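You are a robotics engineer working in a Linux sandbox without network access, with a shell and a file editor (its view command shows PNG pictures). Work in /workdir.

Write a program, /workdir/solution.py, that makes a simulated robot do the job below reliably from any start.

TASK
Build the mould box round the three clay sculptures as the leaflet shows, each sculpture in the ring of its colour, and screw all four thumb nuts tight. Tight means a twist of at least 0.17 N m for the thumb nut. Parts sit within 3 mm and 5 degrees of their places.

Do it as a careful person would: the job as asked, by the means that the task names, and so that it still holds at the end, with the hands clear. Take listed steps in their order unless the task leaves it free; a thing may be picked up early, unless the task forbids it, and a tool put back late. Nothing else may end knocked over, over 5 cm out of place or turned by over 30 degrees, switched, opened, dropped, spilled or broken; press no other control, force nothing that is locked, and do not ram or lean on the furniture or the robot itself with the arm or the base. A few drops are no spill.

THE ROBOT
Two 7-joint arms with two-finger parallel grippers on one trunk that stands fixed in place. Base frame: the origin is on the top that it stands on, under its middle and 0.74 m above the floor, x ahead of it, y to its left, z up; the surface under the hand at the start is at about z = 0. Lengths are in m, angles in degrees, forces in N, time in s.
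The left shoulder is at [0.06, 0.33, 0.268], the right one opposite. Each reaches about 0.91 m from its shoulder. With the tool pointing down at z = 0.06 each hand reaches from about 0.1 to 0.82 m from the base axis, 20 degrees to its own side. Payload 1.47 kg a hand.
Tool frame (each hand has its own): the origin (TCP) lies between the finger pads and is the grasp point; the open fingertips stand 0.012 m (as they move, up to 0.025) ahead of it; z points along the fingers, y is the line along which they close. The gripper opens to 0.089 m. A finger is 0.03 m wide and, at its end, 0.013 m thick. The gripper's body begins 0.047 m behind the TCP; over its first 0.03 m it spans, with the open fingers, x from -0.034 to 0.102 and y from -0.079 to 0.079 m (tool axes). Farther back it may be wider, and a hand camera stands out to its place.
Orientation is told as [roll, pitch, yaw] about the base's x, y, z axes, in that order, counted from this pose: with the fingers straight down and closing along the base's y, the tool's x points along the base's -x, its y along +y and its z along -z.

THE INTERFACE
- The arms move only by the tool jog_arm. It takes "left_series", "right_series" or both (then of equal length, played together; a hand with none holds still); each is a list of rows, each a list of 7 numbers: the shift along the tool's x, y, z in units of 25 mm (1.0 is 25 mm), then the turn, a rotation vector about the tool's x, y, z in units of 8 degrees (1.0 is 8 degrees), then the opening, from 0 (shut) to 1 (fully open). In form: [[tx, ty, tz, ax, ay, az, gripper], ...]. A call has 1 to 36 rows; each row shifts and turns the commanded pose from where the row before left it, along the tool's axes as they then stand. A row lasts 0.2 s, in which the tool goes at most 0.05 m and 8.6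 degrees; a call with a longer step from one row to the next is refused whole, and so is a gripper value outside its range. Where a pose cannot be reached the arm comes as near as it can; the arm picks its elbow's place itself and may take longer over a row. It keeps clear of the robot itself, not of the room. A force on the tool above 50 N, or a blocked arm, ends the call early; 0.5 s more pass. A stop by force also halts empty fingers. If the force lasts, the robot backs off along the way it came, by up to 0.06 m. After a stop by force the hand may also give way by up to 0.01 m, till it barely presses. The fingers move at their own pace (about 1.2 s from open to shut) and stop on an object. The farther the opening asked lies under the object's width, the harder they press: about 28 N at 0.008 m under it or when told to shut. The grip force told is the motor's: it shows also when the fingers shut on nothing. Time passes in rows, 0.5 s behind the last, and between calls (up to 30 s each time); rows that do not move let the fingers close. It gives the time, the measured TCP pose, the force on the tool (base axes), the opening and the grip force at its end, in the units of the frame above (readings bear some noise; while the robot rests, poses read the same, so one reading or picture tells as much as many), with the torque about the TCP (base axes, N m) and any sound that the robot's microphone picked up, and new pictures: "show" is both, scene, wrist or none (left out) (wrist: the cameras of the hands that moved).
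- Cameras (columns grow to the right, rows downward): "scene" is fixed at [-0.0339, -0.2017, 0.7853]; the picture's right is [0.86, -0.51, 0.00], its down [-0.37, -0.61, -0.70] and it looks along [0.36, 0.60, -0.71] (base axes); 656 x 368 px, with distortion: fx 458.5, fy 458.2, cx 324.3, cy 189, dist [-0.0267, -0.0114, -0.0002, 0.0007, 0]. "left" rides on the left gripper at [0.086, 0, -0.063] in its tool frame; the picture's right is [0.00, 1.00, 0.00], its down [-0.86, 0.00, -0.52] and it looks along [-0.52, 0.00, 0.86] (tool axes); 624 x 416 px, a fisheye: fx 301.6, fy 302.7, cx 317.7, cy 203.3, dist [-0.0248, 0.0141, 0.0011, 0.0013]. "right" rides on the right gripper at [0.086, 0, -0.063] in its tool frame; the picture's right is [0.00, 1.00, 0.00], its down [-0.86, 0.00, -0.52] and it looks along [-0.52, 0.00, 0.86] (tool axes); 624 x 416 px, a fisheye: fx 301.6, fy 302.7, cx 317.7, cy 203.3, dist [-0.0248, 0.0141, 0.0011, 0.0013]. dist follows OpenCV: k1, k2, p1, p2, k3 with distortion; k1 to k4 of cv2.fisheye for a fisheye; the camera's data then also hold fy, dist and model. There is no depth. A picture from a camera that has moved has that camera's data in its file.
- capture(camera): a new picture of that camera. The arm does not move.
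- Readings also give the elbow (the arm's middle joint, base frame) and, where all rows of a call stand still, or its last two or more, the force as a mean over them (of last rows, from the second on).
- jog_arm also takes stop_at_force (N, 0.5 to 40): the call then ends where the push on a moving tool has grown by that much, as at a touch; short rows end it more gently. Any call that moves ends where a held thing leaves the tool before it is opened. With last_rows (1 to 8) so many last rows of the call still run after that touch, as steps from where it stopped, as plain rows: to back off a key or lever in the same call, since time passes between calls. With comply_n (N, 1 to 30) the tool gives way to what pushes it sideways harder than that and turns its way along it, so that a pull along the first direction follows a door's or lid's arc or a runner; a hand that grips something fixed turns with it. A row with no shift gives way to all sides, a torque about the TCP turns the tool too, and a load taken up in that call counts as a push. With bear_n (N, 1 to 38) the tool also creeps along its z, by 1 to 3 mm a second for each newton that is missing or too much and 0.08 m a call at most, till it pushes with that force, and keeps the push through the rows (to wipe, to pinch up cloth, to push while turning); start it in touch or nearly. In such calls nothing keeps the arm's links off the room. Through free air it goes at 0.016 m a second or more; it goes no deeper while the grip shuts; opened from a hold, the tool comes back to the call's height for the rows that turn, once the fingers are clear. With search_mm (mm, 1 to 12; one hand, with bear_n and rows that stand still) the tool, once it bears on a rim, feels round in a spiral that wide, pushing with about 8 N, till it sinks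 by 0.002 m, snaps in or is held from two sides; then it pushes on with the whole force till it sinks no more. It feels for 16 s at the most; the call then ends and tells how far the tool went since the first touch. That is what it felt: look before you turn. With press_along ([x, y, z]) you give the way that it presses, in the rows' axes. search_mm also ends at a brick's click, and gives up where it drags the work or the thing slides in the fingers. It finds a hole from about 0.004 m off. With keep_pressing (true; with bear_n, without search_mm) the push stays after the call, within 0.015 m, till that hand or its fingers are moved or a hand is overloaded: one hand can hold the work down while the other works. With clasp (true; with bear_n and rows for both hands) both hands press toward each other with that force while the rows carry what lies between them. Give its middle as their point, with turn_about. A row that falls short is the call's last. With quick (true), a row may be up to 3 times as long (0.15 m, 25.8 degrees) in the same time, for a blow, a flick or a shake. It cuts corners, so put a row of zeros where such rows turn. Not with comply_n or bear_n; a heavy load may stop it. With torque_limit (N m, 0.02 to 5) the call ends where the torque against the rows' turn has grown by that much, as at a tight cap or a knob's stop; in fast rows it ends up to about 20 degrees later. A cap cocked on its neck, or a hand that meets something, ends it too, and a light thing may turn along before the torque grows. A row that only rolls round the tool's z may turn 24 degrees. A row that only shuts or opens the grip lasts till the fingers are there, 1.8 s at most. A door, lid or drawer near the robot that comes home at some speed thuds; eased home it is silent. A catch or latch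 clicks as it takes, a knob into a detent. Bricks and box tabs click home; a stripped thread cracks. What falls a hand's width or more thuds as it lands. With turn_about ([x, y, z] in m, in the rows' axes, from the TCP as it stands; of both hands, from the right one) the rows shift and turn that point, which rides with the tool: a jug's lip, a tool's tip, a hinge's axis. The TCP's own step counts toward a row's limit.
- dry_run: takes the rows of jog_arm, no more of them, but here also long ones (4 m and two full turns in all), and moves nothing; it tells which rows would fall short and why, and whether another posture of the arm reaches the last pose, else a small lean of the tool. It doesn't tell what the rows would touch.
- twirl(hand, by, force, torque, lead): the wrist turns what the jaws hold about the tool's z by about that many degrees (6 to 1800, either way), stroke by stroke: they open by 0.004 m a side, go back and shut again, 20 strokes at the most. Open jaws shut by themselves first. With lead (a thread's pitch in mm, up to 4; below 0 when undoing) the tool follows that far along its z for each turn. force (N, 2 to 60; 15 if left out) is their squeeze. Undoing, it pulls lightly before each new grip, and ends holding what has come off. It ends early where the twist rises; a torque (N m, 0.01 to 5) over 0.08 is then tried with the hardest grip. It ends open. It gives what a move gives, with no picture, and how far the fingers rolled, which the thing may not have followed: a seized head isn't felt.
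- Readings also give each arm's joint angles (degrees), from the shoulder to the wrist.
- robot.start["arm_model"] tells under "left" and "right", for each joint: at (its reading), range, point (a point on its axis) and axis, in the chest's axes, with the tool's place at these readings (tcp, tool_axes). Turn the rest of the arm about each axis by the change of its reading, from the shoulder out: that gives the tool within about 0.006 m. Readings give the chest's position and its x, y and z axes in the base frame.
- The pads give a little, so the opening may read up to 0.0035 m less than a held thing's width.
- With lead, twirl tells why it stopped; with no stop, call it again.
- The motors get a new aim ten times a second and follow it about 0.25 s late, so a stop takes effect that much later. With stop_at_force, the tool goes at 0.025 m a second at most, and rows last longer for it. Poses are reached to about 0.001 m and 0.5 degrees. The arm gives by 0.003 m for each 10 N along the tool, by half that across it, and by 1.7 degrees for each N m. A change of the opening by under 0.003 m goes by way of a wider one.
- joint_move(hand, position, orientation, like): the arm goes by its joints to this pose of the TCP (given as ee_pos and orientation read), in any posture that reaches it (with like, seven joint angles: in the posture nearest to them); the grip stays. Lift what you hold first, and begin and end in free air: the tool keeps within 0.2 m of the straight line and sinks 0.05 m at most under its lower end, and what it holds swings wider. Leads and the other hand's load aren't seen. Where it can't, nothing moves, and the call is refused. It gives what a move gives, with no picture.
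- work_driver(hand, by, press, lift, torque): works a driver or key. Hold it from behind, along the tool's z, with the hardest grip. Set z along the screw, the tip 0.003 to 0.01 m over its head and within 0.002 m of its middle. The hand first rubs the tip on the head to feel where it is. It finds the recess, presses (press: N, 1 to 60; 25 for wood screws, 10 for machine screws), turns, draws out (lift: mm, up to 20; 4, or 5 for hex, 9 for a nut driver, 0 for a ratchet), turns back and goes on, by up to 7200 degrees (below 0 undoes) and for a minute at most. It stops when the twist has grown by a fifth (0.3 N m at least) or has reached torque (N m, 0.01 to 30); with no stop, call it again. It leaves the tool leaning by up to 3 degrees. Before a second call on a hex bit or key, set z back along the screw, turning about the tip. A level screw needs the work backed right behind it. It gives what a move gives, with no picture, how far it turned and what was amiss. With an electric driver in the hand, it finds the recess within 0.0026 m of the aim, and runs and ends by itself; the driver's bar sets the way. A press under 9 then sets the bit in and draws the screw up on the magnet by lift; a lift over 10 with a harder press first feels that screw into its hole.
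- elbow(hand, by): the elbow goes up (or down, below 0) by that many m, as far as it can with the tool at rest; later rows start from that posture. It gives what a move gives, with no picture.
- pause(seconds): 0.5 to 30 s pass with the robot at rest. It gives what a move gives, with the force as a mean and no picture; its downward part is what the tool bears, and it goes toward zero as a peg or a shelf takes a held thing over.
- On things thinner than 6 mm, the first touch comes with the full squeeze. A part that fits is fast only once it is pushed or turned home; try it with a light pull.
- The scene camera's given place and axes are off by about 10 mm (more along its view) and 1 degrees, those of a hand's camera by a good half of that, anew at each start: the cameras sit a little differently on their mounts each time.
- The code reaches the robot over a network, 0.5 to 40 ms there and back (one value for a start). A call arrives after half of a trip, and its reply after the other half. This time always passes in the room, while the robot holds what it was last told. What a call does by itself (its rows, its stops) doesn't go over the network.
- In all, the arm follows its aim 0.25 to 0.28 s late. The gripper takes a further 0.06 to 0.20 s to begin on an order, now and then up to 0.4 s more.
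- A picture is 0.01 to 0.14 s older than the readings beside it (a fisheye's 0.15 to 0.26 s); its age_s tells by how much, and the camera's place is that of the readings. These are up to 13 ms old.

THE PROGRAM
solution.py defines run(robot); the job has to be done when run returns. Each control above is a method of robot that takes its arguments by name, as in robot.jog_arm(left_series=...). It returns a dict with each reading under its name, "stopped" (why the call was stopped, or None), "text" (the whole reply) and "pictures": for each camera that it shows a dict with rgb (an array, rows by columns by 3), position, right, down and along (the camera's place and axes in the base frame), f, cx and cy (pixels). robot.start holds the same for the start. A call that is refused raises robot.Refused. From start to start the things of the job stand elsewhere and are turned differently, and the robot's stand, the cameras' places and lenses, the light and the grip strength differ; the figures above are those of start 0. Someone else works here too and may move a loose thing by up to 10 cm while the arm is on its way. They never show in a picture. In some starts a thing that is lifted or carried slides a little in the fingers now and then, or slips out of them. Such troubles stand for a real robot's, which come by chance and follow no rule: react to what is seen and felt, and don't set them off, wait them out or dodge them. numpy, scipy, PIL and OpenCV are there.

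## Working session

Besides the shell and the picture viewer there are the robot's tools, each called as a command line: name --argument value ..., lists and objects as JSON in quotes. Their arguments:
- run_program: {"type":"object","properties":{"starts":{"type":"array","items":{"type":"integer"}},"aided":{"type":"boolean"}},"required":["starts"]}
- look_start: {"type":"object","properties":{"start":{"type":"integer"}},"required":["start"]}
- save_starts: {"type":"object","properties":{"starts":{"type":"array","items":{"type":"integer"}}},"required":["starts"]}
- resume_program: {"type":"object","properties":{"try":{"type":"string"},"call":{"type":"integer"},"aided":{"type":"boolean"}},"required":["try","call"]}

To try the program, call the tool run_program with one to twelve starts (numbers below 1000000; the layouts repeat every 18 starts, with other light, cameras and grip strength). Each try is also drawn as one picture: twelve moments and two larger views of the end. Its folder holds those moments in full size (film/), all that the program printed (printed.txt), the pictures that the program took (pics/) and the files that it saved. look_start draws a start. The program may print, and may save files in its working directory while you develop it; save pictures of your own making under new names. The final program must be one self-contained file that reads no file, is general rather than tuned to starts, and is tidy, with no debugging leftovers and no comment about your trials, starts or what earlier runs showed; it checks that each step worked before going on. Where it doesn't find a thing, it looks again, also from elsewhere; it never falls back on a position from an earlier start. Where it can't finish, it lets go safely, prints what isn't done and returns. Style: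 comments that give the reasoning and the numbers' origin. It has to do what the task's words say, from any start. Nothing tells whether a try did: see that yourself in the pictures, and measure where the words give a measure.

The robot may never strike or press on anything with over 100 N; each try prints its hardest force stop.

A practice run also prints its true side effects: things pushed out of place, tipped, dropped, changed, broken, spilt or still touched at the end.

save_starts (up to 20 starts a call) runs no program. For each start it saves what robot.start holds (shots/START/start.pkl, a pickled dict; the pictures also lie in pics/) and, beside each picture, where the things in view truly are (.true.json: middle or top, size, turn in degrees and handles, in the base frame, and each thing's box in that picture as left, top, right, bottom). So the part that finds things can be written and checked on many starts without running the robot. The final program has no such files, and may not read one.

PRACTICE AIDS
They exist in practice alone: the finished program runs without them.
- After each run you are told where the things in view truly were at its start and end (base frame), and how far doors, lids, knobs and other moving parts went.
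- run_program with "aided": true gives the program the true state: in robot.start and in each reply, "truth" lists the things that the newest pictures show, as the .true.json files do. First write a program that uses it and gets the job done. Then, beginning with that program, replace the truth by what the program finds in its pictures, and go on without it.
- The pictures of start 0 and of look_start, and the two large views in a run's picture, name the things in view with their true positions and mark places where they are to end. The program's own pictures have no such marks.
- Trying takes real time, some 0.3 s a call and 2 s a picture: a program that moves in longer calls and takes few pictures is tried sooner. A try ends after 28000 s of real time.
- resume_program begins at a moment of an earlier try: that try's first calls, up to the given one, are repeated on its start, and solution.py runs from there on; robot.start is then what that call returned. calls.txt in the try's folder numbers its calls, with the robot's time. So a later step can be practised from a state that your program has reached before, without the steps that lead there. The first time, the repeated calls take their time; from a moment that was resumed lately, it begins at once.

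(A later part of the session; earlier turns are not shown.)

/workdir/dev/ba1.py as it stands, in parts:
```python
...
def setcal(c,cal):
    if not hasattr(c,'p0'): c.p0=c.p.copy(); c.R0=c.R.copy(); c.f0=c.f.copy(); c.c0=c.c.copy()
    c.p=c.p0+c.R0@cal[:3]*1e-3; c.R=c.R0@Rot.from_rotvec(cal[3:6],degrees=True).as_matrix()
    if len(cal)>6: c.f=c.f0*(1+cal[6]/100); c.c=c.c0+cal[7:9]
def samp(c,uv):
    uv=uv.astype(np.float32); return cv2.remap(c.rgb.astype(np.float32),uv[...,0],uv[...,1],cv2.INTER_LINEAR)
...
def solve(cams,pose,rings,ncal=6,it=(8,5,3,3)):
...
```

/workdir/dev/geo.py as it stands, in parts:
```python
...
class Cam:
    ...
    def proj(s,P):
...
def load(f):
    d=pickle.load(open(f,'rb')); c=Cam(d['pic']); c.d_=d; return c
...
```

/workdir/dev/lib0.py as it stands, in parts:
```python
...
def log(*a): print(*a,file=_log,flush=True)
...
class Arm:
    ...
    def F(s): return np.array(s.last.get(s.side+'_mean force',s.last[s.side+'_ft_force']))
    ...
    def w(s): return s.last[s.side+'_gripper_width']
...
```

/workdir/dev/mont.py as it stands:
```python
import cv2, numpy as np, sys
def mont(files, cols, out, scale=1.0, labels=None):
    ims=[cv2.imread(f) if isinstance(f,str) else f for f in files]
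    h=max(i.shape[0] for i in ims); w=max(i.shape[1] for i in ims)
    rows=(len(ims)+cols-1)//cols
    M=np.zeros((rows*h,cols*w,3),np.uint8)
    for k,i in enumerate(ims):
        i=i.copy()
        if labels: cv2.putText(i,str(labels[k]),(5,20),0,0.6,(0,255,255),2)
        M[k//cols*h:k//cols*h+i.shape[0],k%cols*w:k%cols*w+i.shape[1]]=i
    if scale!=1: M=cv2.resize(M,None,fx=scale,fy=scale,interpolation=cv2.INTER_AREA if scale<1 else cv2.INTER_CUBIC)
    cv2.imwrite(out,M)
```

View /workdir/v/a.png

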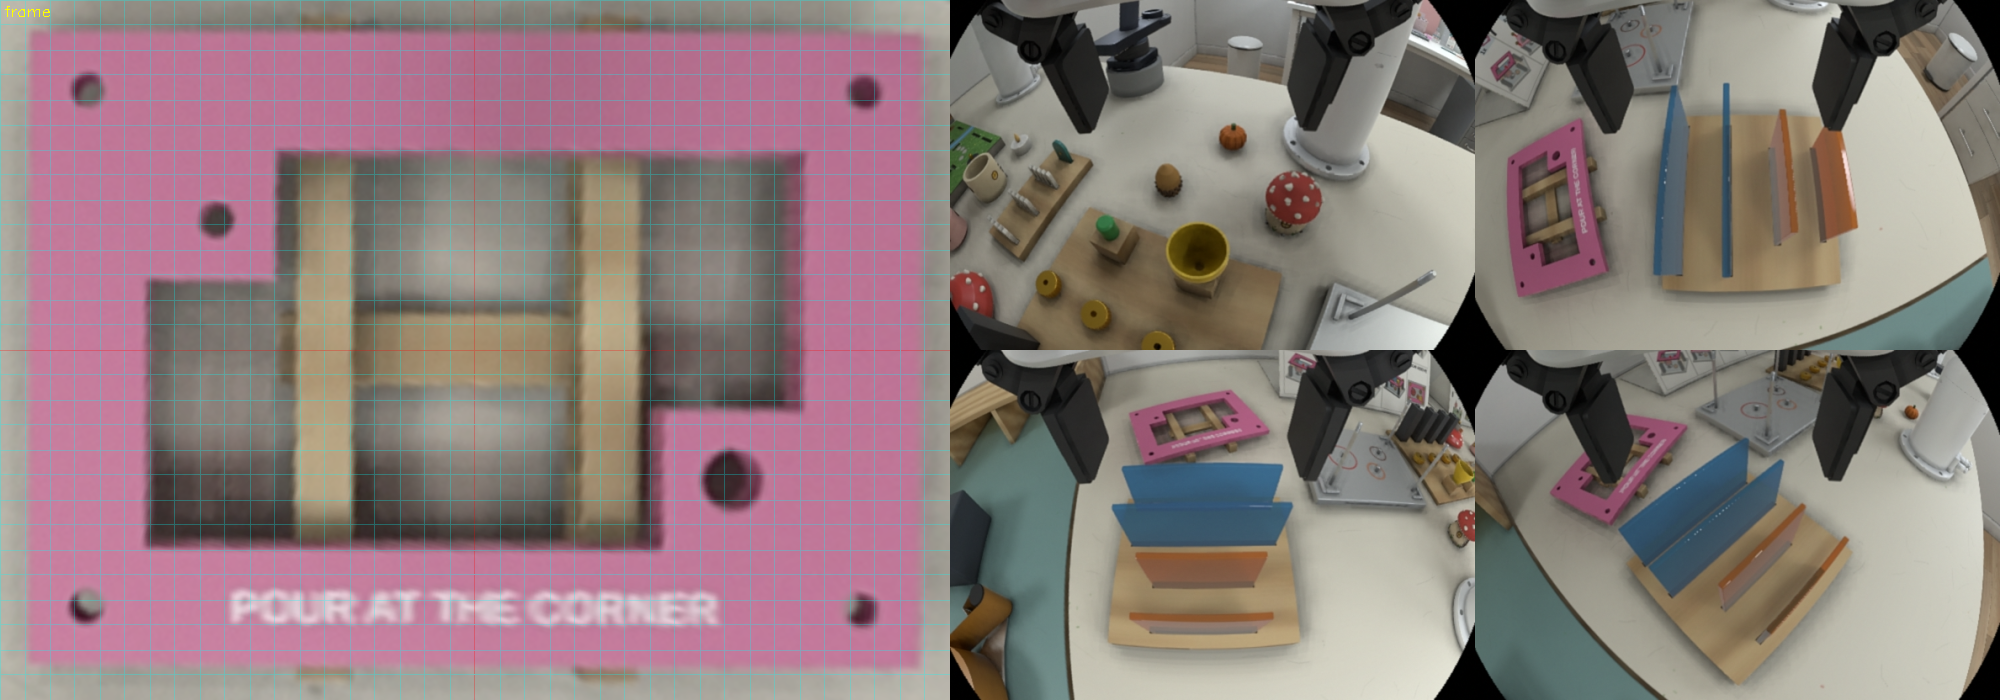

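```bash
mkdir -p /workdir/dev/src; cd /workdir/dev; cat > src/a_geom.py <<'E'
import cv2
import numpy as np
from scipy.spatial.transform import Rotation

X, Y, Z = np.eye(3)


# ---------------------------------------------------------------- geometry

def turn(vector):
    """Rotation matrix of a rotation vector in degrees."""
    return Rotation.from_rotvec(vector, degrees=True).as_matrix()


def turn_vector(matrix):
    return Rotation.from_matrix(matrix).as_rotvec(degrees=True)


def pose(place=(0, 0, 0), yaw=0.0, axes=None):
    """4 x 4 pose from a place and either a yaw or a rotation matrix."""
    T = np.eye(4)
    T[:3, :3] = turn(yaw * Z) if axes is None else axes
    T[:3, 3] = place
    return T


def inverse(T):
    return pose(-T[:3, :3].T @ T[:3, 3], axes=T[:3, :3].T)


def apply(T, points):
    return np.asarray(points, float) @ T[:3, :3].T + T[:3, 3]


def shifted(T, by):
    return pose(T[:3, 3] + by, axes=T[:3, :3])


def yaw_of(T):
    return np.degrees(np.arctan2(T[1, 0], T[0, 0]))


def wrap(angle, period=360):
    return (angle + period / 2) % period - period / 2


def norm(v):
    return np.linalg.norm(v, axis=-1)


def unit(v):
    return v / (norm(v)[..., None] + 1e-12)


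def angle_between(a, b):
    return np.degrees(np.arccos(np.clip(unit(a) @ unit(b), -1, 1)))


def circle(radius, z, n=24, at=(0, 0)):
    a = np.linspace(0, 2 * np.pi, n, endpoint=False)
    return np.c_[at[0] + radius * np.cos(a), at[1] + radius * np.sin(a), np.full(n, z)]


def lathe(profile, n=24):
    """Points of a round body from its (radius, height) pairs."""
    return np.vstack([circle(r, z, n) for r, z in profile])


def corners(box):
    """The eight corners of a box given as (low corner, high corner)."""
    return np.array([[box[i][0], box[j][1], box[k][2]]
                     for i in (0, 1) for j in (0, 1) for k in (0, 1)], float)


def along_loop(loop, spacing):
    """Evenly spaced points on a closed polygon, with its direction at each."""
    sides = np.roll(loop, -1, axis=0) - loop
    ends = np.cumsum(norm(sides))
    n = int(np.clip(ends[-1] / spacing, 24, 240))
    s = (np.arange(n) + 0.5) * ends[-1] / n
    i = np.searchsorted(ends, s)
    way = unit(sides[i])
    return loop[i] + way * (s - ends[i] + norm(sides[i]))[:, None], way


def silhouette(points, eye, spacing):
    """Outline of the convex body round `points` as seen from `eye`: points on
    it, and at each the outward direction square to the line of sight."""
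    ahead = unit(points.mean(0) - eye)
    side = unit(np.cross(ahead, [0.31, 0.87, 0.38]))
    rays = points - eye
    flat = np.c_[rays @ side, rays @ np.cross(ahead, side)] / (rays @ ahead)[:, None]
    hull = cv2.convexHull(np.float32(flat * 1000), returnPoints=False).ravel()
    on, way = along_loop(points[hull], spacing)
    out = unit(np.cross(way, on - eye))
    return on, out * np.sign(np.sum(out * (on - points.mean(0))))


def crosses(box, start, ends, margin=0.0):
    """Which of the segments from `start` to `ends` pass through the box."""
    way = ends - start
    way = np.where(np.abs(way) < 1e-9, 1e-9, way)
    a = (np.array(box[0]) - margin - start) / way
    b = (np.array(box[1]) + margin - start) / way
    enter, leave = np.minimum(a, b).max(-1), np.maximum(a, b).min(-1)
    return (enter < leave) & (enter < 1) & (leave > 0)


def box_distance(box, points):
    """Signed distance of points from a box, negative inside."""
    d = np.maximum(np.array(box[0]) - points, points - np.array(box[1]))
    return norm(np.maximum(d, 0)) + np.minimum(d.max(-1), 0)
E
cat > ba2.py <<'E'
# geometry + intrinsics check on start 1 with rings, plate edges, rods, frame
exec(open('src/a_geom.py').read())
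from geo import load
import pickle
from scipy.optimize import least_squares
np.set_printoptions(suppress=True,precision=3,linewidth=200)
from ba1 import setcal,samp
cams=[load(f'../runs/006_start1/cal{k}.pkl') for k in range(21) if k not in (17,)]+[load(f'../runs/008_start1/{n}.pkl') for n in ['rodA','rodB','pegA','pegB','nutA']]
cal0,_,rings=pickle.load(open('cal1.pkl','rb'))
def model(g):
    B=pose((g[0],g[1],0),g[2]); F=[]
    for j in range(3):
        r=g[3+3*j:6+3*j]; P=circle(r[2],g[12],32,r[:2]); F.append(('ridge',P,np.cross(Z,P-[r[0],r[1],g[12]]),3))
    P,T=along_loop(np.array([[-103,-77,14],[103,-77,14],[103,77,14],[-103,77,14.]]),8)
    P=P*[g[15]/103,g[16]/77,1]
    F.append(('step',P,T,2.5))
    for sx in(-1,1):
        for sy in(-1,1):
            z=np.linspace(25,108,16); F.append(('rod',np.c_[0*z+sx*g[13],0*z+sy*g[14],z],np.tile(Z,(16,1)),0))
    return [(k,apply(B,P)*1e-3,unit(T)@B[:3,:3].T,r) for k,P,T,r in F]
g=np.r_[346,433,-100,rings.ravel(),14.3,78,52,103,77]
def run(ncal,g):
  cal=np.r_[cal0,np.zeros(ncal-6)]
  for it in range(3):
    obs=[]
    for c in cams:
        setcal(c,cal); o=[]
        for k,P,T,r in model(g):
            uv=c.proj(P); t=unit(c.proj(P+T*1e-4)-uv); n=np.c_[t[:,1],-t[:,0]]
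            s=np.arange(-12,12.01,.25); S=samp(c,uv[:,None]+s[None,:,None]*n[:,None])
            if k=='ridge':
                d=np.percentile(S[...,2],80,axis=1)[:,None]-S[...,2]; d=d*(abs(s)<4); m=d.max(1); w=np.clip(d-.4*m[:,None],0,None); e=(w*s).sum(1)/(w.sum(1)+1e-9); ok=m>15
            elif k=='step':
                d=norm(np.gradient(S,axis=1))*(abs(s)<2.5); m=d.max(1); w=np.clip(d-.6*m[:,None],0,None); e=(w*s).sum(1)/(w.sum(1)+1e-9); ok=m>3
            else:
                hw=2.5*301.6/norm(P-c.p)*1e-3; G=norm(np.gradient(S,axis=1)); ss=np.arange(-2.5,2.51,.25)
                sc=np.array([np.sqrt(np.interp(ss-h,s,gi)*np.interp(ss+h,s,gi)) for h,gi in zip(hw,G)]); m=sc.max(1); w=np.clip(sc-.7*m[:,None],0,None); e=(w*ss).sum(1)/(w.sum(1)+1e-9); ok=m>3
            ok&=(S.min(-1).min(-1)>8)&(uv[:,1]<250)&(uv[:,1]>5)&(norm(uv-c.c)<290)
            o.append((uv+e[:,None]*n,n,ok))
        obs.append(o)
    def res(x,parts=False):
        M=model(x[ncal:]); out=[]
        for c,o in zip(cams,obs):
            setcal(c,x[:ncal]); out.append([(((c.proj(m[1])-uv)*n).sum(1))[ok] for m,(uv,n,ok) in zip(M,o)])
        return out if parts else np.concatenate([np.concatenate(o) for o in out])
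    s=least_squares(res,np.r_[cal,g],loss='cauchy',f_scale=0.3,x_scale='jac',max_nfev=15); cal=s.x[:ncal]; g=s.x[ncal:]
  print(cal,g,np.median(abs(s.fun)))
  R=res(s.x,True); print([round(float(np.median(abs(np.concatenate([r[j] for r in R])))),2) for j in range(8)]); print(np.array([np.median(abs(np.concatenate(r))) for r in R]).round(2))
  return cal,g
cal,g=run(6,g); pickle.dump((cal,g),open('cal2.pkl','wb'))
run(9,g)
E
time python3 ba2.py
```

```text
[-5.57   3.407 -1.28   0.419  0.355  0.329] [346.692 432.714 -99.925 -38.005   1.951  23.356  16.025 -20.1    15.33   42.054  21.916  15.343  14.921  78.054  52.069 102.755  76.726] 0.16653358316131334
[0.13, 0.12, 0.14, 0.25, 0.17, 0.27, 0.18, 0.23]
[0.09 0.19 0.19 0.16 0.06 0.09 0.12 0.48 0.1  0.09 0.33 0.17 0.1  0.28 0.29 0.16 0.16 0.33 0.17 0.31 0.11 0.18 0.19 0.13 0.25]
[-5.528  3.083 -0.831  1.007  0.417  0.334 -0.184  0.358 -3.397] [346.695 432.701 -99.93  -38.035   1.959  23.371  16.012 -20.118  15.342  42.063  21.92   15.351  14.843  78.071  52.074 102.783  76.752] 0.1649899564249709
[0.11, 0.12, 0.14, 0.24, 0.16, 0.24, 0.18, 0.22]
[0.08 0.18 0.16 0.16 0.09 0.08 0.12 0.46 0.09 0.08 0.32 0.19 0.12 0.26 0.29 0.14 0.14 0.31 0.13 0.3  0.17 0.23 0.23 0.13 0.22]
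real	0m16.597s
user	0m16.121s
sys	0m5.006s
```

```bash
cd /workdir/dev; cat > src/b_kit.py <<'E'


# ---------------------------------------------------------------- the kit
# Sizes are the kit's own, measured with the calibrated hand camera. Each part's
# origin is the middle of its underside.

PLATE_TOP = 14.0
ROD_TOP = 114.0
ROD_RADIUS = 2.5
RODS = [(78, 52), (-78, 52), (-78, -52), (78, -52)]
POST_TOP = PLATE_TOP + 80
FRAME_TOP = POST_TOP + 8
PEG_HEIGHT = 10.0
# Ring colour: its middle (where the peg is) and its radius.
RINGS = {"red": ((-38, 2), 23.35), "orange": ((16, -20), 15.33), "brown": ((42, 22), 15.33)}
RING_HEIGHT = 14.7


class Kind:
    """A convex part: `body` is the hull of what shows in its colour, `period`
    the turn after which its outline repeats (0 if it is round)."""

    def __init__(self, name, colour, body, period=0, solid=None):
        self.name, self.colour, self.body, self.period = name, colour, body, period
        self.solid = body if solid is None else solid
        self.box = (self.solid.min(0), self.solid.max(0))
        self.middle = (body.min(0) + body.max(0)) / 2
        self.height = self.box[1][2]
        self.blocks = [self.box]

    def outline(self, eye, spacing):
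        return silhouette(self.body, eye, spacing)

    def features(self, eye, spacing):
        """What a picture from `eye` should show, as (cue, points, outward)."""
        return [(self.colour, *self.outline(eye, spacing))]


class FrameKind(Kind):
    """The clamp frame also shows the edges of its window."""

    WINDOW = np.array([(-66, -40), (-66, 14), (-40, 14), (-40, 40),
                       (66, 40), (66, -14), (38, -14), (38, -40)], float)

    def __init__(self, *args, **kwargs):
        super().__init__(*args, **kwargs)
        self.blocks = [((-90, -64, 0), (90, -40, 8)), ((-90, 40, 0), (90, 64, 8)),
                       ((-90, -40, 0), (-66, 40, 8)), ((66, -40, 0), (90, 40, 8)),
                       ((-66, 14, 0), (-40, 40, 8)), ((38, -40, 0), (66, -14, 8))]
        self.middle = np.array([0.0, 52, 8])

    def outline(self, eye, spacing):
        rim, rim_out = silhouette(self.body, eye, spacing)
        on, way = along_loop(np.c_[self.WINDOW, np.zeros(8)], spacing)
        out = np.cross(Z, way)
        # A window side that faces the eye ends at its lower edge, others at the upper.
        on[:, 2] = np.where(np.sum(out * (eye - on), axis=1) > 0, 0, self.height)
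        return np.vstack([rim, on]), np.vstack([rim_out, out])


class BaseKind(Kind):
    """The base shows its plate's upper edge, the rods and the rings."""

    def __init__(self, *args, **kwargs):
        super().__init__(*args, **kwargs)
        self.middle = np.array([0.0, 0, PLATE_TOP])

    def outline(self, eye, spacing):
        top = np.array([(-103, -77), (103, -77), (103, 77), (-103, 77)], float)
        on, way = along_loop(np.c_[top, np.full(4, PLATE_TOP)], spacing)
        return on, np.cross(way, Z)

    def rings(self):
        points = [circle(r, RING_HEIGHT, 32, at) for at, r in RINGS.values()]
        return np.vstack(points), np.tile(circle(1, 0, 32), (3, 1))

    def features(self, eye, spacing):
        rods = np.array([(x, y, z) for x, y in RODS for z in np.arange(26, ROD_TOP - 3, 4)])
        return [("step", *self.outline(eye, spacing)), ("ring", *self.rings()),
                ("rod", rods, unit(np.cross(Z, rods - eye)))]


def block(length, width, height):
    return corners(((-length / 2, -width / 2, 0), (length / 2, width / 2, height)))


CAP = [(23, 30), (25, 33), (24, 39), (20, 46), (13, 52), (5, 55)]
CUP = [(7, 18), (17, 38), (20, 50), (20, 54)]
KNOB = [(8, 18), (8, 36), (6, 38)]

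BASE = BaseKind("base", "steel", block(206, 154, PLATE_TOP), 360)
ACORN = Kind("acorn", "tan", lathe([(7, 0), (12, 4), (13.5, 12), (11.5, 22), (7, 31), (1, 36)]))
PUMPKIN = Kind("pumpkin", "orange", lathe([(8, 0), (14, 5), (16.5, 13), (14, 21), (8, 26)]))
COTTAGE = Kind("cottage", "red", lathe(CAP), solid=lathe([(20, 0)] + CAP))
POST = Kind("corner post", "dark", block(22, 22, 80), 90)
SHORT_WALL = Kind("short wall", "amber", block(91, 5, 80), 180)
LONG_WALL = Kind("long wall", "blue", block(143, 5, 80), 180)
FRAME = FrameKind("clamp frame", "pink", block(180, 128, 8), 180)
NUT = Kind("thumb nut", "yellow", lathe([(12, 0), (12, 14)]))
FUNNEL = Kind("funnel", "yellow", lathe(CUP), solid=lathe([(5.5, 0)] + CUP))
PIN = Kind("depth pin", "green", lathe(KNOB), solid=lathe([(3, 0)] + KNOB))


# ---------------------------------------------------------------- the gripper

FULL_OPENING = 89.0
DOWN = np.diag([-1.0, 1.0, -1.0])      # tool axes at orientation zero


def fingertip(opening):
    """How far the fingertips stand ahead of the TCP. They swing on 55 mm links,
    from 12 mm when open to 24.3 mm when shut (by touching the table)."""
    return np.sqrt(55 ** 2 - (opening / 2 - 9) ** 2) - 30


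def gripper_boxes(opening):
    """The gripper in its tool frame, as seen from the side by the other hand."""
    tip, pad = fingertip(opening), opening / 2
    boxes = [((-27, -52, -150), (27, 52, -45)),         # body
             ((-9, -85, -90), (9, 85, -44)),            # knuckles
             ((-58, -18, -120), (-27, 18, -75)),        # box on its back
             ((27, -16, -125), (108, 16, -58))]         # camera and strut
    for x, outer, z0, z1 in ((16, 14, tip - 50, tip), (14, 33, tip - 78, tip - 46)):
        boxes.append(((-x, pad, z0), (x, pad + outer, z1)))
        boxes.append(((-x, -pad - outer, z0), (x, -pad, z1)))
    return boxes
E
cat > src/c_view.py <<'E'


# ---------------------------------------------------------------- pictures

def ramp(value, low, high):
    return np.clip((value - low) / (high - low), 0, 1)


# How much a pixel is of each colour, from a = log(R/G), b = log(B/G) and
# v = log(R), all relative to the table top. The limits lie midway between each
# part and what it may be seen against (table 0, 0; wood 0.16, -0.25).
COLOURS = {
    "steel": lambda a, b, v: ramp(b - a, 0.035, 0.085) * ramp(b - a, 0.3, 0.2) * ramp(v, -1.1, -0.8),
    "pink": lambda a, b, v: ramp(a, 0.2, 0.42) * ramp(b, 0.1, 0.24),
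    "red": lambda a, b, v: ramp(a, 0.3, 0.6) * ramp(b, -0.4, -0.2) * ramp(b, 0.25, 0.1),
    "orange": lambda a, b, v: ramp(a, 0.3, 0.46) * ramp(b, -0.2, -0.4),
    "tan": lambda a, b, v: (ramp(a, 0.1, 0.2) * ramp(a, 0.46, 0.36)
                            * ramp(b, -0.22, -0.38) * ramp(b, -0.95, -0.7)),
    "amber": lambda a, b, v: ramp(a, 0.19, 0.32) * ramp(b, 0.1, 0.0) * ramp(b + a, -0.5, -0.25),
    "blue": lambda a, b, v: ramp(b - a, 0.2, 0.5) * ramp(b, 0.08, 0.18) * ramp(a, 0.0, -0.1),
    "green": lambda a, b, v: ramp(a, -0.2, -0.5) * ramp(b, -0.1, -0.3),
    "yellow": lambda a, b, v: ramp(b, -0.5, -0.85) * ramp(a + 0.1 * b, 0.42, 0.3) * ramp(a, -0.1, 0.05),
    "dark": lambda a, b, v: ramp(v, -0.6, -1.0) * ramp(b - a, -0.3, -0.12) * ramp(b - a, 0.5, 0.3),
}


class View:
    """One picture of a hand camera, with the hand as it stood."""

    def __init__(self, picture, mount, tool, opening):
        self.rgb = picture["rgb"].astype(np.float32)
        u, _, vt = np.linalg.svd(np.array([picture[k] for k in ("right", "down", "along")]).T)
        self.given = pose(np.array(picture["position"]) * 1000, axes=u @ vt)
        self.focal = np.array([picture["f"], picture["fy"]])
        self.centre = np.array([picture["cx"], picture["cy"]])
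        self.lens = np.array(picture["dist"])
        self.tool, self.opening = tool, opening
        self.remount(mount)
        self.balanced = None
        self.maps = {}

    def remount(self, mount):
        """Applies the correction for how the camera really sits on the hand."""
        self.camera = self.given @ mount
        self.eye = self.camera[:3, 3]

    def project(self, points):
        q = (points - self.eye) @ self.camera[:3, :3]
        r = np.hypot(q[..., 0], q[..., 1]) + 1e-9
        t = np.arctan2(r, q[..., 2])
        t2, k = t * t, self.lens
        bent = t * (1 + t2 * (k[0] + t2 * (k[1] + t2 * (k[2] + t2 * k[3]))))
        return q[..., :2] * (bent / r)[..., None] * self.focal + self.centre

    def pixel_size(self, point):
        return norm(point - self.eye) / self.focal[0]

    @staticmethod
    def sample(image, uv):
        """Image values at any array of pixel places; 0 outside the picture."""
        flat = uv.reshape(-1, 2).astype(np.float32)
        padded = np.zeros((len(flat) // 1024 + 1, 1024, 2), np.float32)
        padded.reshape(-1, 2)[:len(flat)] = flat
        values = cv2.remap(image, padded, None, cv2.INTER_LINEAR)
        return values.reshape(-1, *image.shape[2:])[:len(flat)].reshape(uv.shape[:-1] + image.shape[2:])

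    def in_picture(self, uv):
        height, width = self.rgb.shape[:2]
        # The fisheye's black corners begin 330 px from the middle.
        return ((uv > 4) & (uv < (width - 5, height - 5))).all(-1) & (norm(uv - self.centre) < 315)

    def clear(self, points, blocks=()):
        """Which points are in the picture, not in line with the hand's own
        fingers, and not behind any of the (pose, box) blocks."""
        free = self.in_picture(self.project(points))
        to_tool = inverse(self.tool)
        eye, ends = apply(to_tool, self.eye), apply(to_tool, points)
        for i, box in enumerate(gripper_boxes(self.opening)):
            if i != 3:
                free &= ~crosses(box, eye, eye + 500 * unit(ends - eye), 1.0)
        for where, box in blocks:
            back = inverse(where)
            free &= ~crosses(box, apply(back, self.eye), apply(back, points), 1.0)
        return free

    def chroma(self):
        """a, b and v of COLOURS. The table's colour is the commonest pale one
        where the table must be; it lies near (0.02, -0.1) in every light."""
        if self.balanced is None:
            logs = np.log(cv2.GaussianBlur(self.rgb, (0, 0), 0.6) + 1)
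            spots = np.mgrid[0:520:8, -700:800:8, 0:1].reshape(3, -1).T.astype(float)
            seen = self.sample(logs, self.project(spots[self.clear(spots)]))
            tint = seen[:, ::2] - seen[:, 1:2]
            pale = (norm(tint - (0.02, -0.1)) < 0.17) & (seen[:, 1] > np.log(70))
            white, level = np.array([0.02, -0.1]), np.log(140)
            if pale.sum() > 30:
                tint, levels = tint[pale], seen[pale, 1]
                trial = tint[::len(tint) // 200 + 1]
                white = trial[(norm(trial[:, None] - tint) < 0.025).sum(1).argmax()]
                near = norm(tint - white) < 0.03
                white, level = tint[near].mean(0), np.median(levels[near])
            red, green, blue = np.moveaxis(logs, -1, 0)
            self.balanced = (red - green - white[0], blue - green - white[1], red - level - white[0])
        return self.balanced

    def colour(self, name):
        if name not in self.maps:
            self.maps[name] = COLOURS[name](*self.chroma()).astype(np.float32)
        return self.maps[name]

    def measure(self, cue, points, outward, reach):
        """Looks up to `reach` px to both sides of each point for its cue.
        Returns where it is, the direction looked along, and whether found."""
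        uv = self.project(points)
        across = self.project(points + 0.2 * outward) - uv
        across = unit(across) if cue != "step" and cue != "ring" else self.square_to(points, outward, uv)
        s = np.arange(-reach - 8, reach + 8.01, 0.5)
        line = uv[:, None] + s[:, None] * across[:, None]
        rgb = self.sample(self.rgb, line)
        rows, near = np.arange(len(uv)), np.abs(s) <= reach
        slope = np.gradient(rgb, axis=1)
        if cue == "ring":
            # A thin line that is darker than the steel in blue.
            blue = rgb[..., 2]
            beside = np.minimum(np.roll(blue, 7, 1), np.roll(blue, -7, 1))
            fine = 1 - blue / (beside + 1)
            score, least = fine, 0.1
        elif cue == "rod":
            # Two steps one rod's width apart, of whatever shade.
            half = (ROD_RADIUS / self.pixel_size(points) * 2)[:, None]
            index = np.arange(len(s), dtype=np.float32)
            steps = norm(slope).astype(np.float32)
            sides = [self.sample(steps, np.stack(np.broadcast_arrays(index + h, rows[:, None]), -1))
                     for h in (-half, half)]
            score = fine = np.sqrt(sides[0] * sides[1])
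            least = 2.0
        elif cue == "step":
            score = fine = norm(slope)
            least = 2.0
        else:
            share = self.sample(self.colour(cue), line)
            score = sum(np.roll(share, k, 1) - np.roll(share, -k, 1) for k in range(2, 6)) / 4
            least = 0.35
        best = np.argmax(np.where(near, score * (1 - 0.3 * np.abs(s) / reach), -9), axis=1)
        if cue in COLOURS:
            # The colour's limit is biased by blur; the steepest change is not.
            change = unit(rgb[rows, best + 5] - rgb[rows, best - 5])
            fine = np.sum(slope * change[:, None], axis=-1)
        fine = np.where(np.abs(s - s[best, None]) <= 2, fine, 0)
        weight = np.maximum(fine - 0.55 * fine.max(1, keepdims=True), 0) + 1e-9 * (s == s[best, None])
        offset = (weight * s).sum(1) / weight.sum(1)
        return uv + offset[:, None] * across, across, score[rows, best] > least

    def square_to(self, points, outward, uv):
        """Picture direction square to a level edge, pointing outward."""
        along = unit(self.project(points + 0.2 * np.cross(Z, outward)) - uv)
        return np.c_[-along[:, 1], along[:, 0]]


# ---------------------------------------------------------------- finding things

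LEVEL = np.array([0.0, 1, 1, 0, 0, 1])
# Spreads (mm along, degrees about the base's axes) that a fit may use.
ON_TABLE = (20, 20, 0, 0, 0, 20)
ANY_HEIGHT = (20, 20, 20, 0, 0, 20)


def nudged(T, change, axes, pivot):
    """T shifted by change[:3] and turned by change[3:] about `pivot`, both in `axes`."""
    spin = turn(axes @ change[3:])
    return pose(pivot + axes @ change[:3] + spin @ (T[:3, 3] - pivot), axes=spin @ T[:3, :3])


def sightings(view, features, T, blocks, reach):
    """Measures the visible features of a thing at T: their own points, where
    they are seen, across which direction, and whether they were found."""
    own, seen, across, found = [np.zeros((0, 3))], [np.zeros((0, 2))], [np.zeros((0, 2))], [np.zeros(0, bool)]
    eye = apply(inverse(T), view.eye)
    for cue, points, outward in features(eye, 3 * view.pixel_size(T[:3, 3])):
        visible = view.clear(apply(T, points), blocks)
        if visible.any():
            result = view.measure(cue, apply(T, points[visible]), outward[visible] @ T[:3, :3].T, reach)
            for store, part in zip((own, seen, across, found), (points[visible], *result)):
                store.append(part)
    return [np.concatenate(store) for store in (own, seen, across, found)]


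def robust_solve(misses, spread, scale, rounds=4):
    """Gauss-Newton from zero with Cauchy weights and a Gaussian prior."""
    spread = np.array(spread, float)
    free = np.flatnonzero(spread)
    x = np.zeros(len(spread))
    for _ in range(rounds):
        r = misses(x)
        J = np.array([(misses(x + 0.01 * np.eye(len(x))[i]) - r) / 0.01 for i in free]).T
        w = 1 / (1 + (r / scale) ** 2)
        prior = 1 / spread[free] ** 2
        x[free] -= np.linalg.solve(J.T @ (J * w[:, None]) + np.diag(prior), J.T @ (w * r) + prior * x[free])
    return x


def fit(view, features, T, spread=ON_TABLE, blocks=(), reaches=(6, 3, 2), axes=np.eye(3), pivot=None):
    """Moves the pose T until the features lie on what the picture shows.
    Returns the pose and the share of the visible points that then agree."""
    pivot = T[:3, 3] if pivot is None else pivot
    first, support = T, 0.0
    for reach in reaches:
        own, seen, across, found = sightings(view, features, T, blocks, reach)
        if found.sum() < 12:
            return T, 0.0

        def misses(change):
            uv = view.project(apply(nudged(first, change, axes, pivot), own[found]))
            return np.sum((uv - seen[found]) * across[found], axis=1)

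        change = robust_solve(misses, spread, reach / 4, rounds=5)
        T = nudged(first, change, axes, pivot)
        support = np.sum(np.abs(misses(change)) < 1.2) / len(own)
    return T, support


def search(view, kind, near, radius, z, yaws=None, rest=np.eye(4), most=6):
    """Poses within `radius` of `near` where the kind's outline has its colour
    inside and another outside, best first. `rest` is how it lies at height z."""
    colour = view.colour(kind.colour)
    size = norm(kind.box[1] - kind.box[0])
    if yaws is None:
        yaws = np.arange(0, kind.period or 1, min(15, 700 / size))
    step = max(2.0, size / 50)
    line = np.arange(-radius, radius + 1, step)
    grid = np.stack(np.meshgrid(line, line, [0.0]), -1).reshape(-1, 3)
    grid = grid[norm(grid) <= radius] + (near[0], near[1], z)
    results = []
    for yaw in yaws:
        turned = pose(yaw=yaw) @ rest
        places = grid[view.sample(colour, view.project(grid + apply(turned, kind.middle))) > 0.3]
        # The outline hardly changes within a tile of 40 mm.
        tiles, member = np.unique(np.floor(places / 40), axis=0, return_inverse=True)
        for i in range(len(tiles)):
            group = places[member.ravel() == i]
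            T = shifted(turned, group.mean(0))
            on, out = kind.outline(apply(inverse(T), view.eye), size / 14)
            gap = max(0.7 * step, 1.5 * view.pixel_size(T[:3, 3]))
            inner, outer = (view.sample(colour, view.project(group[:, None] + apply(turned, on + g * out)))
                            for g in (-gap, 1.5 * gap))
            scores = np.mean(inner * (1 - 0.8 * outer), axis=1)
            results += [(scores[j], group[j], turned) for j in np.argsort(-scores)[:12]]
    chosen = []
    for score, place, turned in sorted(results, key=lambda r: -r[0]):
        if score < 0.4 or len(chosen) == most:
            break
        if all(norm(place + turned[:3, 3] - T[:3, 3]) > 15 for T in chosen):
            chosen.append(shifted(turned, place))
    return chosen
E
cat > vt.py <<'E'
import pickle,json,glob,time
for f in ['a_geom','b_kit','c_view']: exec(open(f'/workdir/dev/src/{f}.py').read())
from mont import mont
np.set_printoptions(suppress=True,precision=2,linewidth=200)
def mk(cal): return pose(cal[:3],axes=turn(cal[3:6]))
def V(f,mount=np.eye(4)):
    d=pickle.load(open(f,'rb')); v=View(d['pic'],mount,pose(d['p']*1000,axes=d['R']),d['w']*1000); v.truth=d.get('truth'); return v
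def draw(v,items,scale=2,crop=None):
    im=cv2.resize(np.clip(255*(v.rgb[...,::-1]/255)**0.75,0,255).astype(np.uint8),None,fx=scale,fy=scale,interpolation=cv2.INTER_CUBIC)
    for feats,T,*bl in items:
        own,seen,across,found=sightings(v,feats,T,bl[0] if bl else (),2.5)
        uv=v.project(apply(T,own)); r=abs(((uv-seen)*across).sum(1))
        for p,f,rr in zip(uv,found,r):
            cv2.circle(im,tuple(((p+.5)*scale-.5).round().astype(int)),1,(0,255,0) if f and rr<1.2 else (0,200,255) if f else (0,0,255),-1)
    if crop is not None:
        c=((v.project(np.array(crop[0],float))+.5)*scale).astype(int); h=crop[1]*scale; im=np.pad(im,((h,h),(h,h),(0,0)))[max(c[1],0):max(c[1],0)+2*h,max(c[0],0):max(c[0],0)+2*h]
    return np.ascontiguousarray(im[::-1,::-1])
E
cat > t1.py <<'E'
from vt import *
M=mk(pickle.load(open('cal2.pkl','rb'))[0]); d='../runs/008_start1/'
ims=[]
K=[(COTTAGE,0),(PUMPKIN,0),(ACORN,0),(POST,8),(NUT,8),(FUNNEL,12),(PIN,12),(FRAME,14),(LONG_WALL,5),(SHORT_WALL,5),(BASE,0)]
for n in ['scA','rodB','nutA','wA','wC','pegA']:
    v=V(d+n+'.pkl',M); items=[]; t=time.time()
    for k,z in K:
        for T in search(v,k,v.eye,260,z):
            T,s=fit(v,k.features,T); 
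            if s>0.3: print(n,k.name,T[:3,3],round(yaw_of(T),1),round(s,2)); items.append((k.features,T))
    print(time.time()-t); ims.append(draw(v,items,1.5))
mont(ims,2,'../v/a.png')
E
python3 t1.py
```

```text
scA cottage [193.8  290.43   0.  ] 14.7 0.35
scA cottage [407.18  51.13   0.  ] -11.8 0.52
scA pumpkin [107.14 208.4    0.  ] -3.0 0.76
scA acorn [195.73 164.16   0.  ] 23.2 0.66
scA corner post [409.71 115.42   8.  ] 4.6 0.97
scA corner post [420.37  88.84   8.  ] 41.2 0.67
scA thumb nut [345.78 168.4    8.  ] -14.8 0.72
scA thumb nut [345.6  112.29   8.  ] -6.7 0.72
scA thumb nut [254.27 233.54   8.  ] 4.1 0.33
scA thumb nut [265.2  211.27   8.  ] 0.7 0.33
scA thumb nut [345.51 224.37   8.  ] 1.4 1.0
scA funnel [279.74 232.75  12.  ] -5.9 0.79
scA depth pin [278.09 150.74  12.  ] -17.0 1.0
5.185639142990112
rodB cottage [193.62 289.     0.  ] 10.4 0.53
rodB corner post [408.92 273.96   8.  ] 0.9 0.78
rodB corner post [411.56 262.67   8.  ] 16.2 0.49
rodB corner post [411.81 244.57   8.  ] 69.6 0.52
rodB corner post [413.34 232.62   8.  ] 56.0 0.43
rodB corner post [410.47 195.03   8.  ] 79.0 0.45
rodB corner post [412.35 182.86   8.  ] 24.1 0.37
rodB thumb nut [345.86 280.99   8.  ] 8.8 0.63
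rodB thumb nut [344.55 219.79   8.  ] -2.7 0.68
rodB thumb nut [345.42 168.7    8.  ] 4.8 0.66
rodB funnel [278.04 231.5   12.  ] -4.9 0.82
4.55202841758728
nutA cottage [194.08 290.5    0.  ] -6.6 0.54
nutA pumpkin [108.27 208.27   0.  ] 16.5 0.95
nutA corner post [409.62 274.62   8.  ] -2.7 0.9
nutA corner post [410.58 220.84   8.  ] 80.5 0.73
nutA corner post [409.32 169.28   8.  ] 1.6 0.46
nutA corner post [409.55 116.51   8.  ] 0.1 0.55
nutA thumb nut [346.21 280.4    8.  ] 2.6 0.96
nutA thumb nut [346.05 224.03   8.  ] 10.2 0.87
nutA thumb nut [346.21 165.96   8.  ] -11.6 0.66
nutA thumb nut [345.88 108.56   8.  ] -10.2 0.64
nutA thumb nut [273.14 204.9    8.  ] 2.8 0.41
nutA funnel [278.82 231.73  12.  ] -4.6 0.86
nutA depth pin [277.92 150.22  12.  ] -19.3 0.97
5.692749261856079
wA pumpkin [151.76 731.91   0.  ] 5.3 0.31
wA clamp frame [457.17 669.53  14.  ] 101.7 0.58
wA clamp frame [462.19 645.73  14.  ] 101.8 0.34
wA clamp frame [452.25 693.27  14.  ] 101.8 0.34
wA long wall [258.11 721.17   5.  ] 79.8 0.77
wA long wall [250.91 680.26   5.  ] 80.1 0.79
wA long wall [249.69 673.16   5.  ] 80.2 0.75
wA long wall [257.61 718.34   5.  ] 79.8 0.66
wA long wall [247.57 661.     5.  ] 80.4 0.66
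wA long wall [259.46 729.02   5.  ] 79.9 0.61
wA short wall [158.19 704.17   5.  ] 80.0 0.59
4.645637035369873
wC long wall [294.57 684.41   5.  ] 80.5 0.61
wC long wall [257.03 690.73   5.  ] 77.5 0.43
wC long wall [275.13 689.28   5.  ] 94.8 0.31
wC long wall [256.81 682.9    5.  ] 80.1 0.47
wC long wall [301.46 673.93   5.  ] 80.2 0.47
wC long wall [294.55 684.83   5.  ] 80.4 0.63
wC short wall [168.94 696.41   5.  ] 79.9 0.72
wC short wall [167.39 687.69   5.  ] 79.9 0.8
wC short wall [170.78 706.79   5.  ] 79.8 0.51
wC short wall [164.51 671.2    5.  ] 79.9 0.68
wC short wall [174.93 729.7    5.  ] 79.8 0.37
wC short wall [163.17 663.94   5.  ] 79.8 0.67
4.895124912261963
pegA corner post [401.78 314.71   8.  ] 7.2 0.57
pegA corner post [401.92 313.84   8.  ] 6.8 0.56
pegA base [346.64 432.91   0.  ] 80.1 0.72
pegA base [350.   452.15   0.  ] 79.9 0.39
pegA base [344.12 418.09   0.  ] 79.8 0.39
pegA base [341.04 402.23   0.  ] -100.5 0.36
pegA base [355.72 484.15   0.  ] 80.2 0.38
7.511400938034058
```

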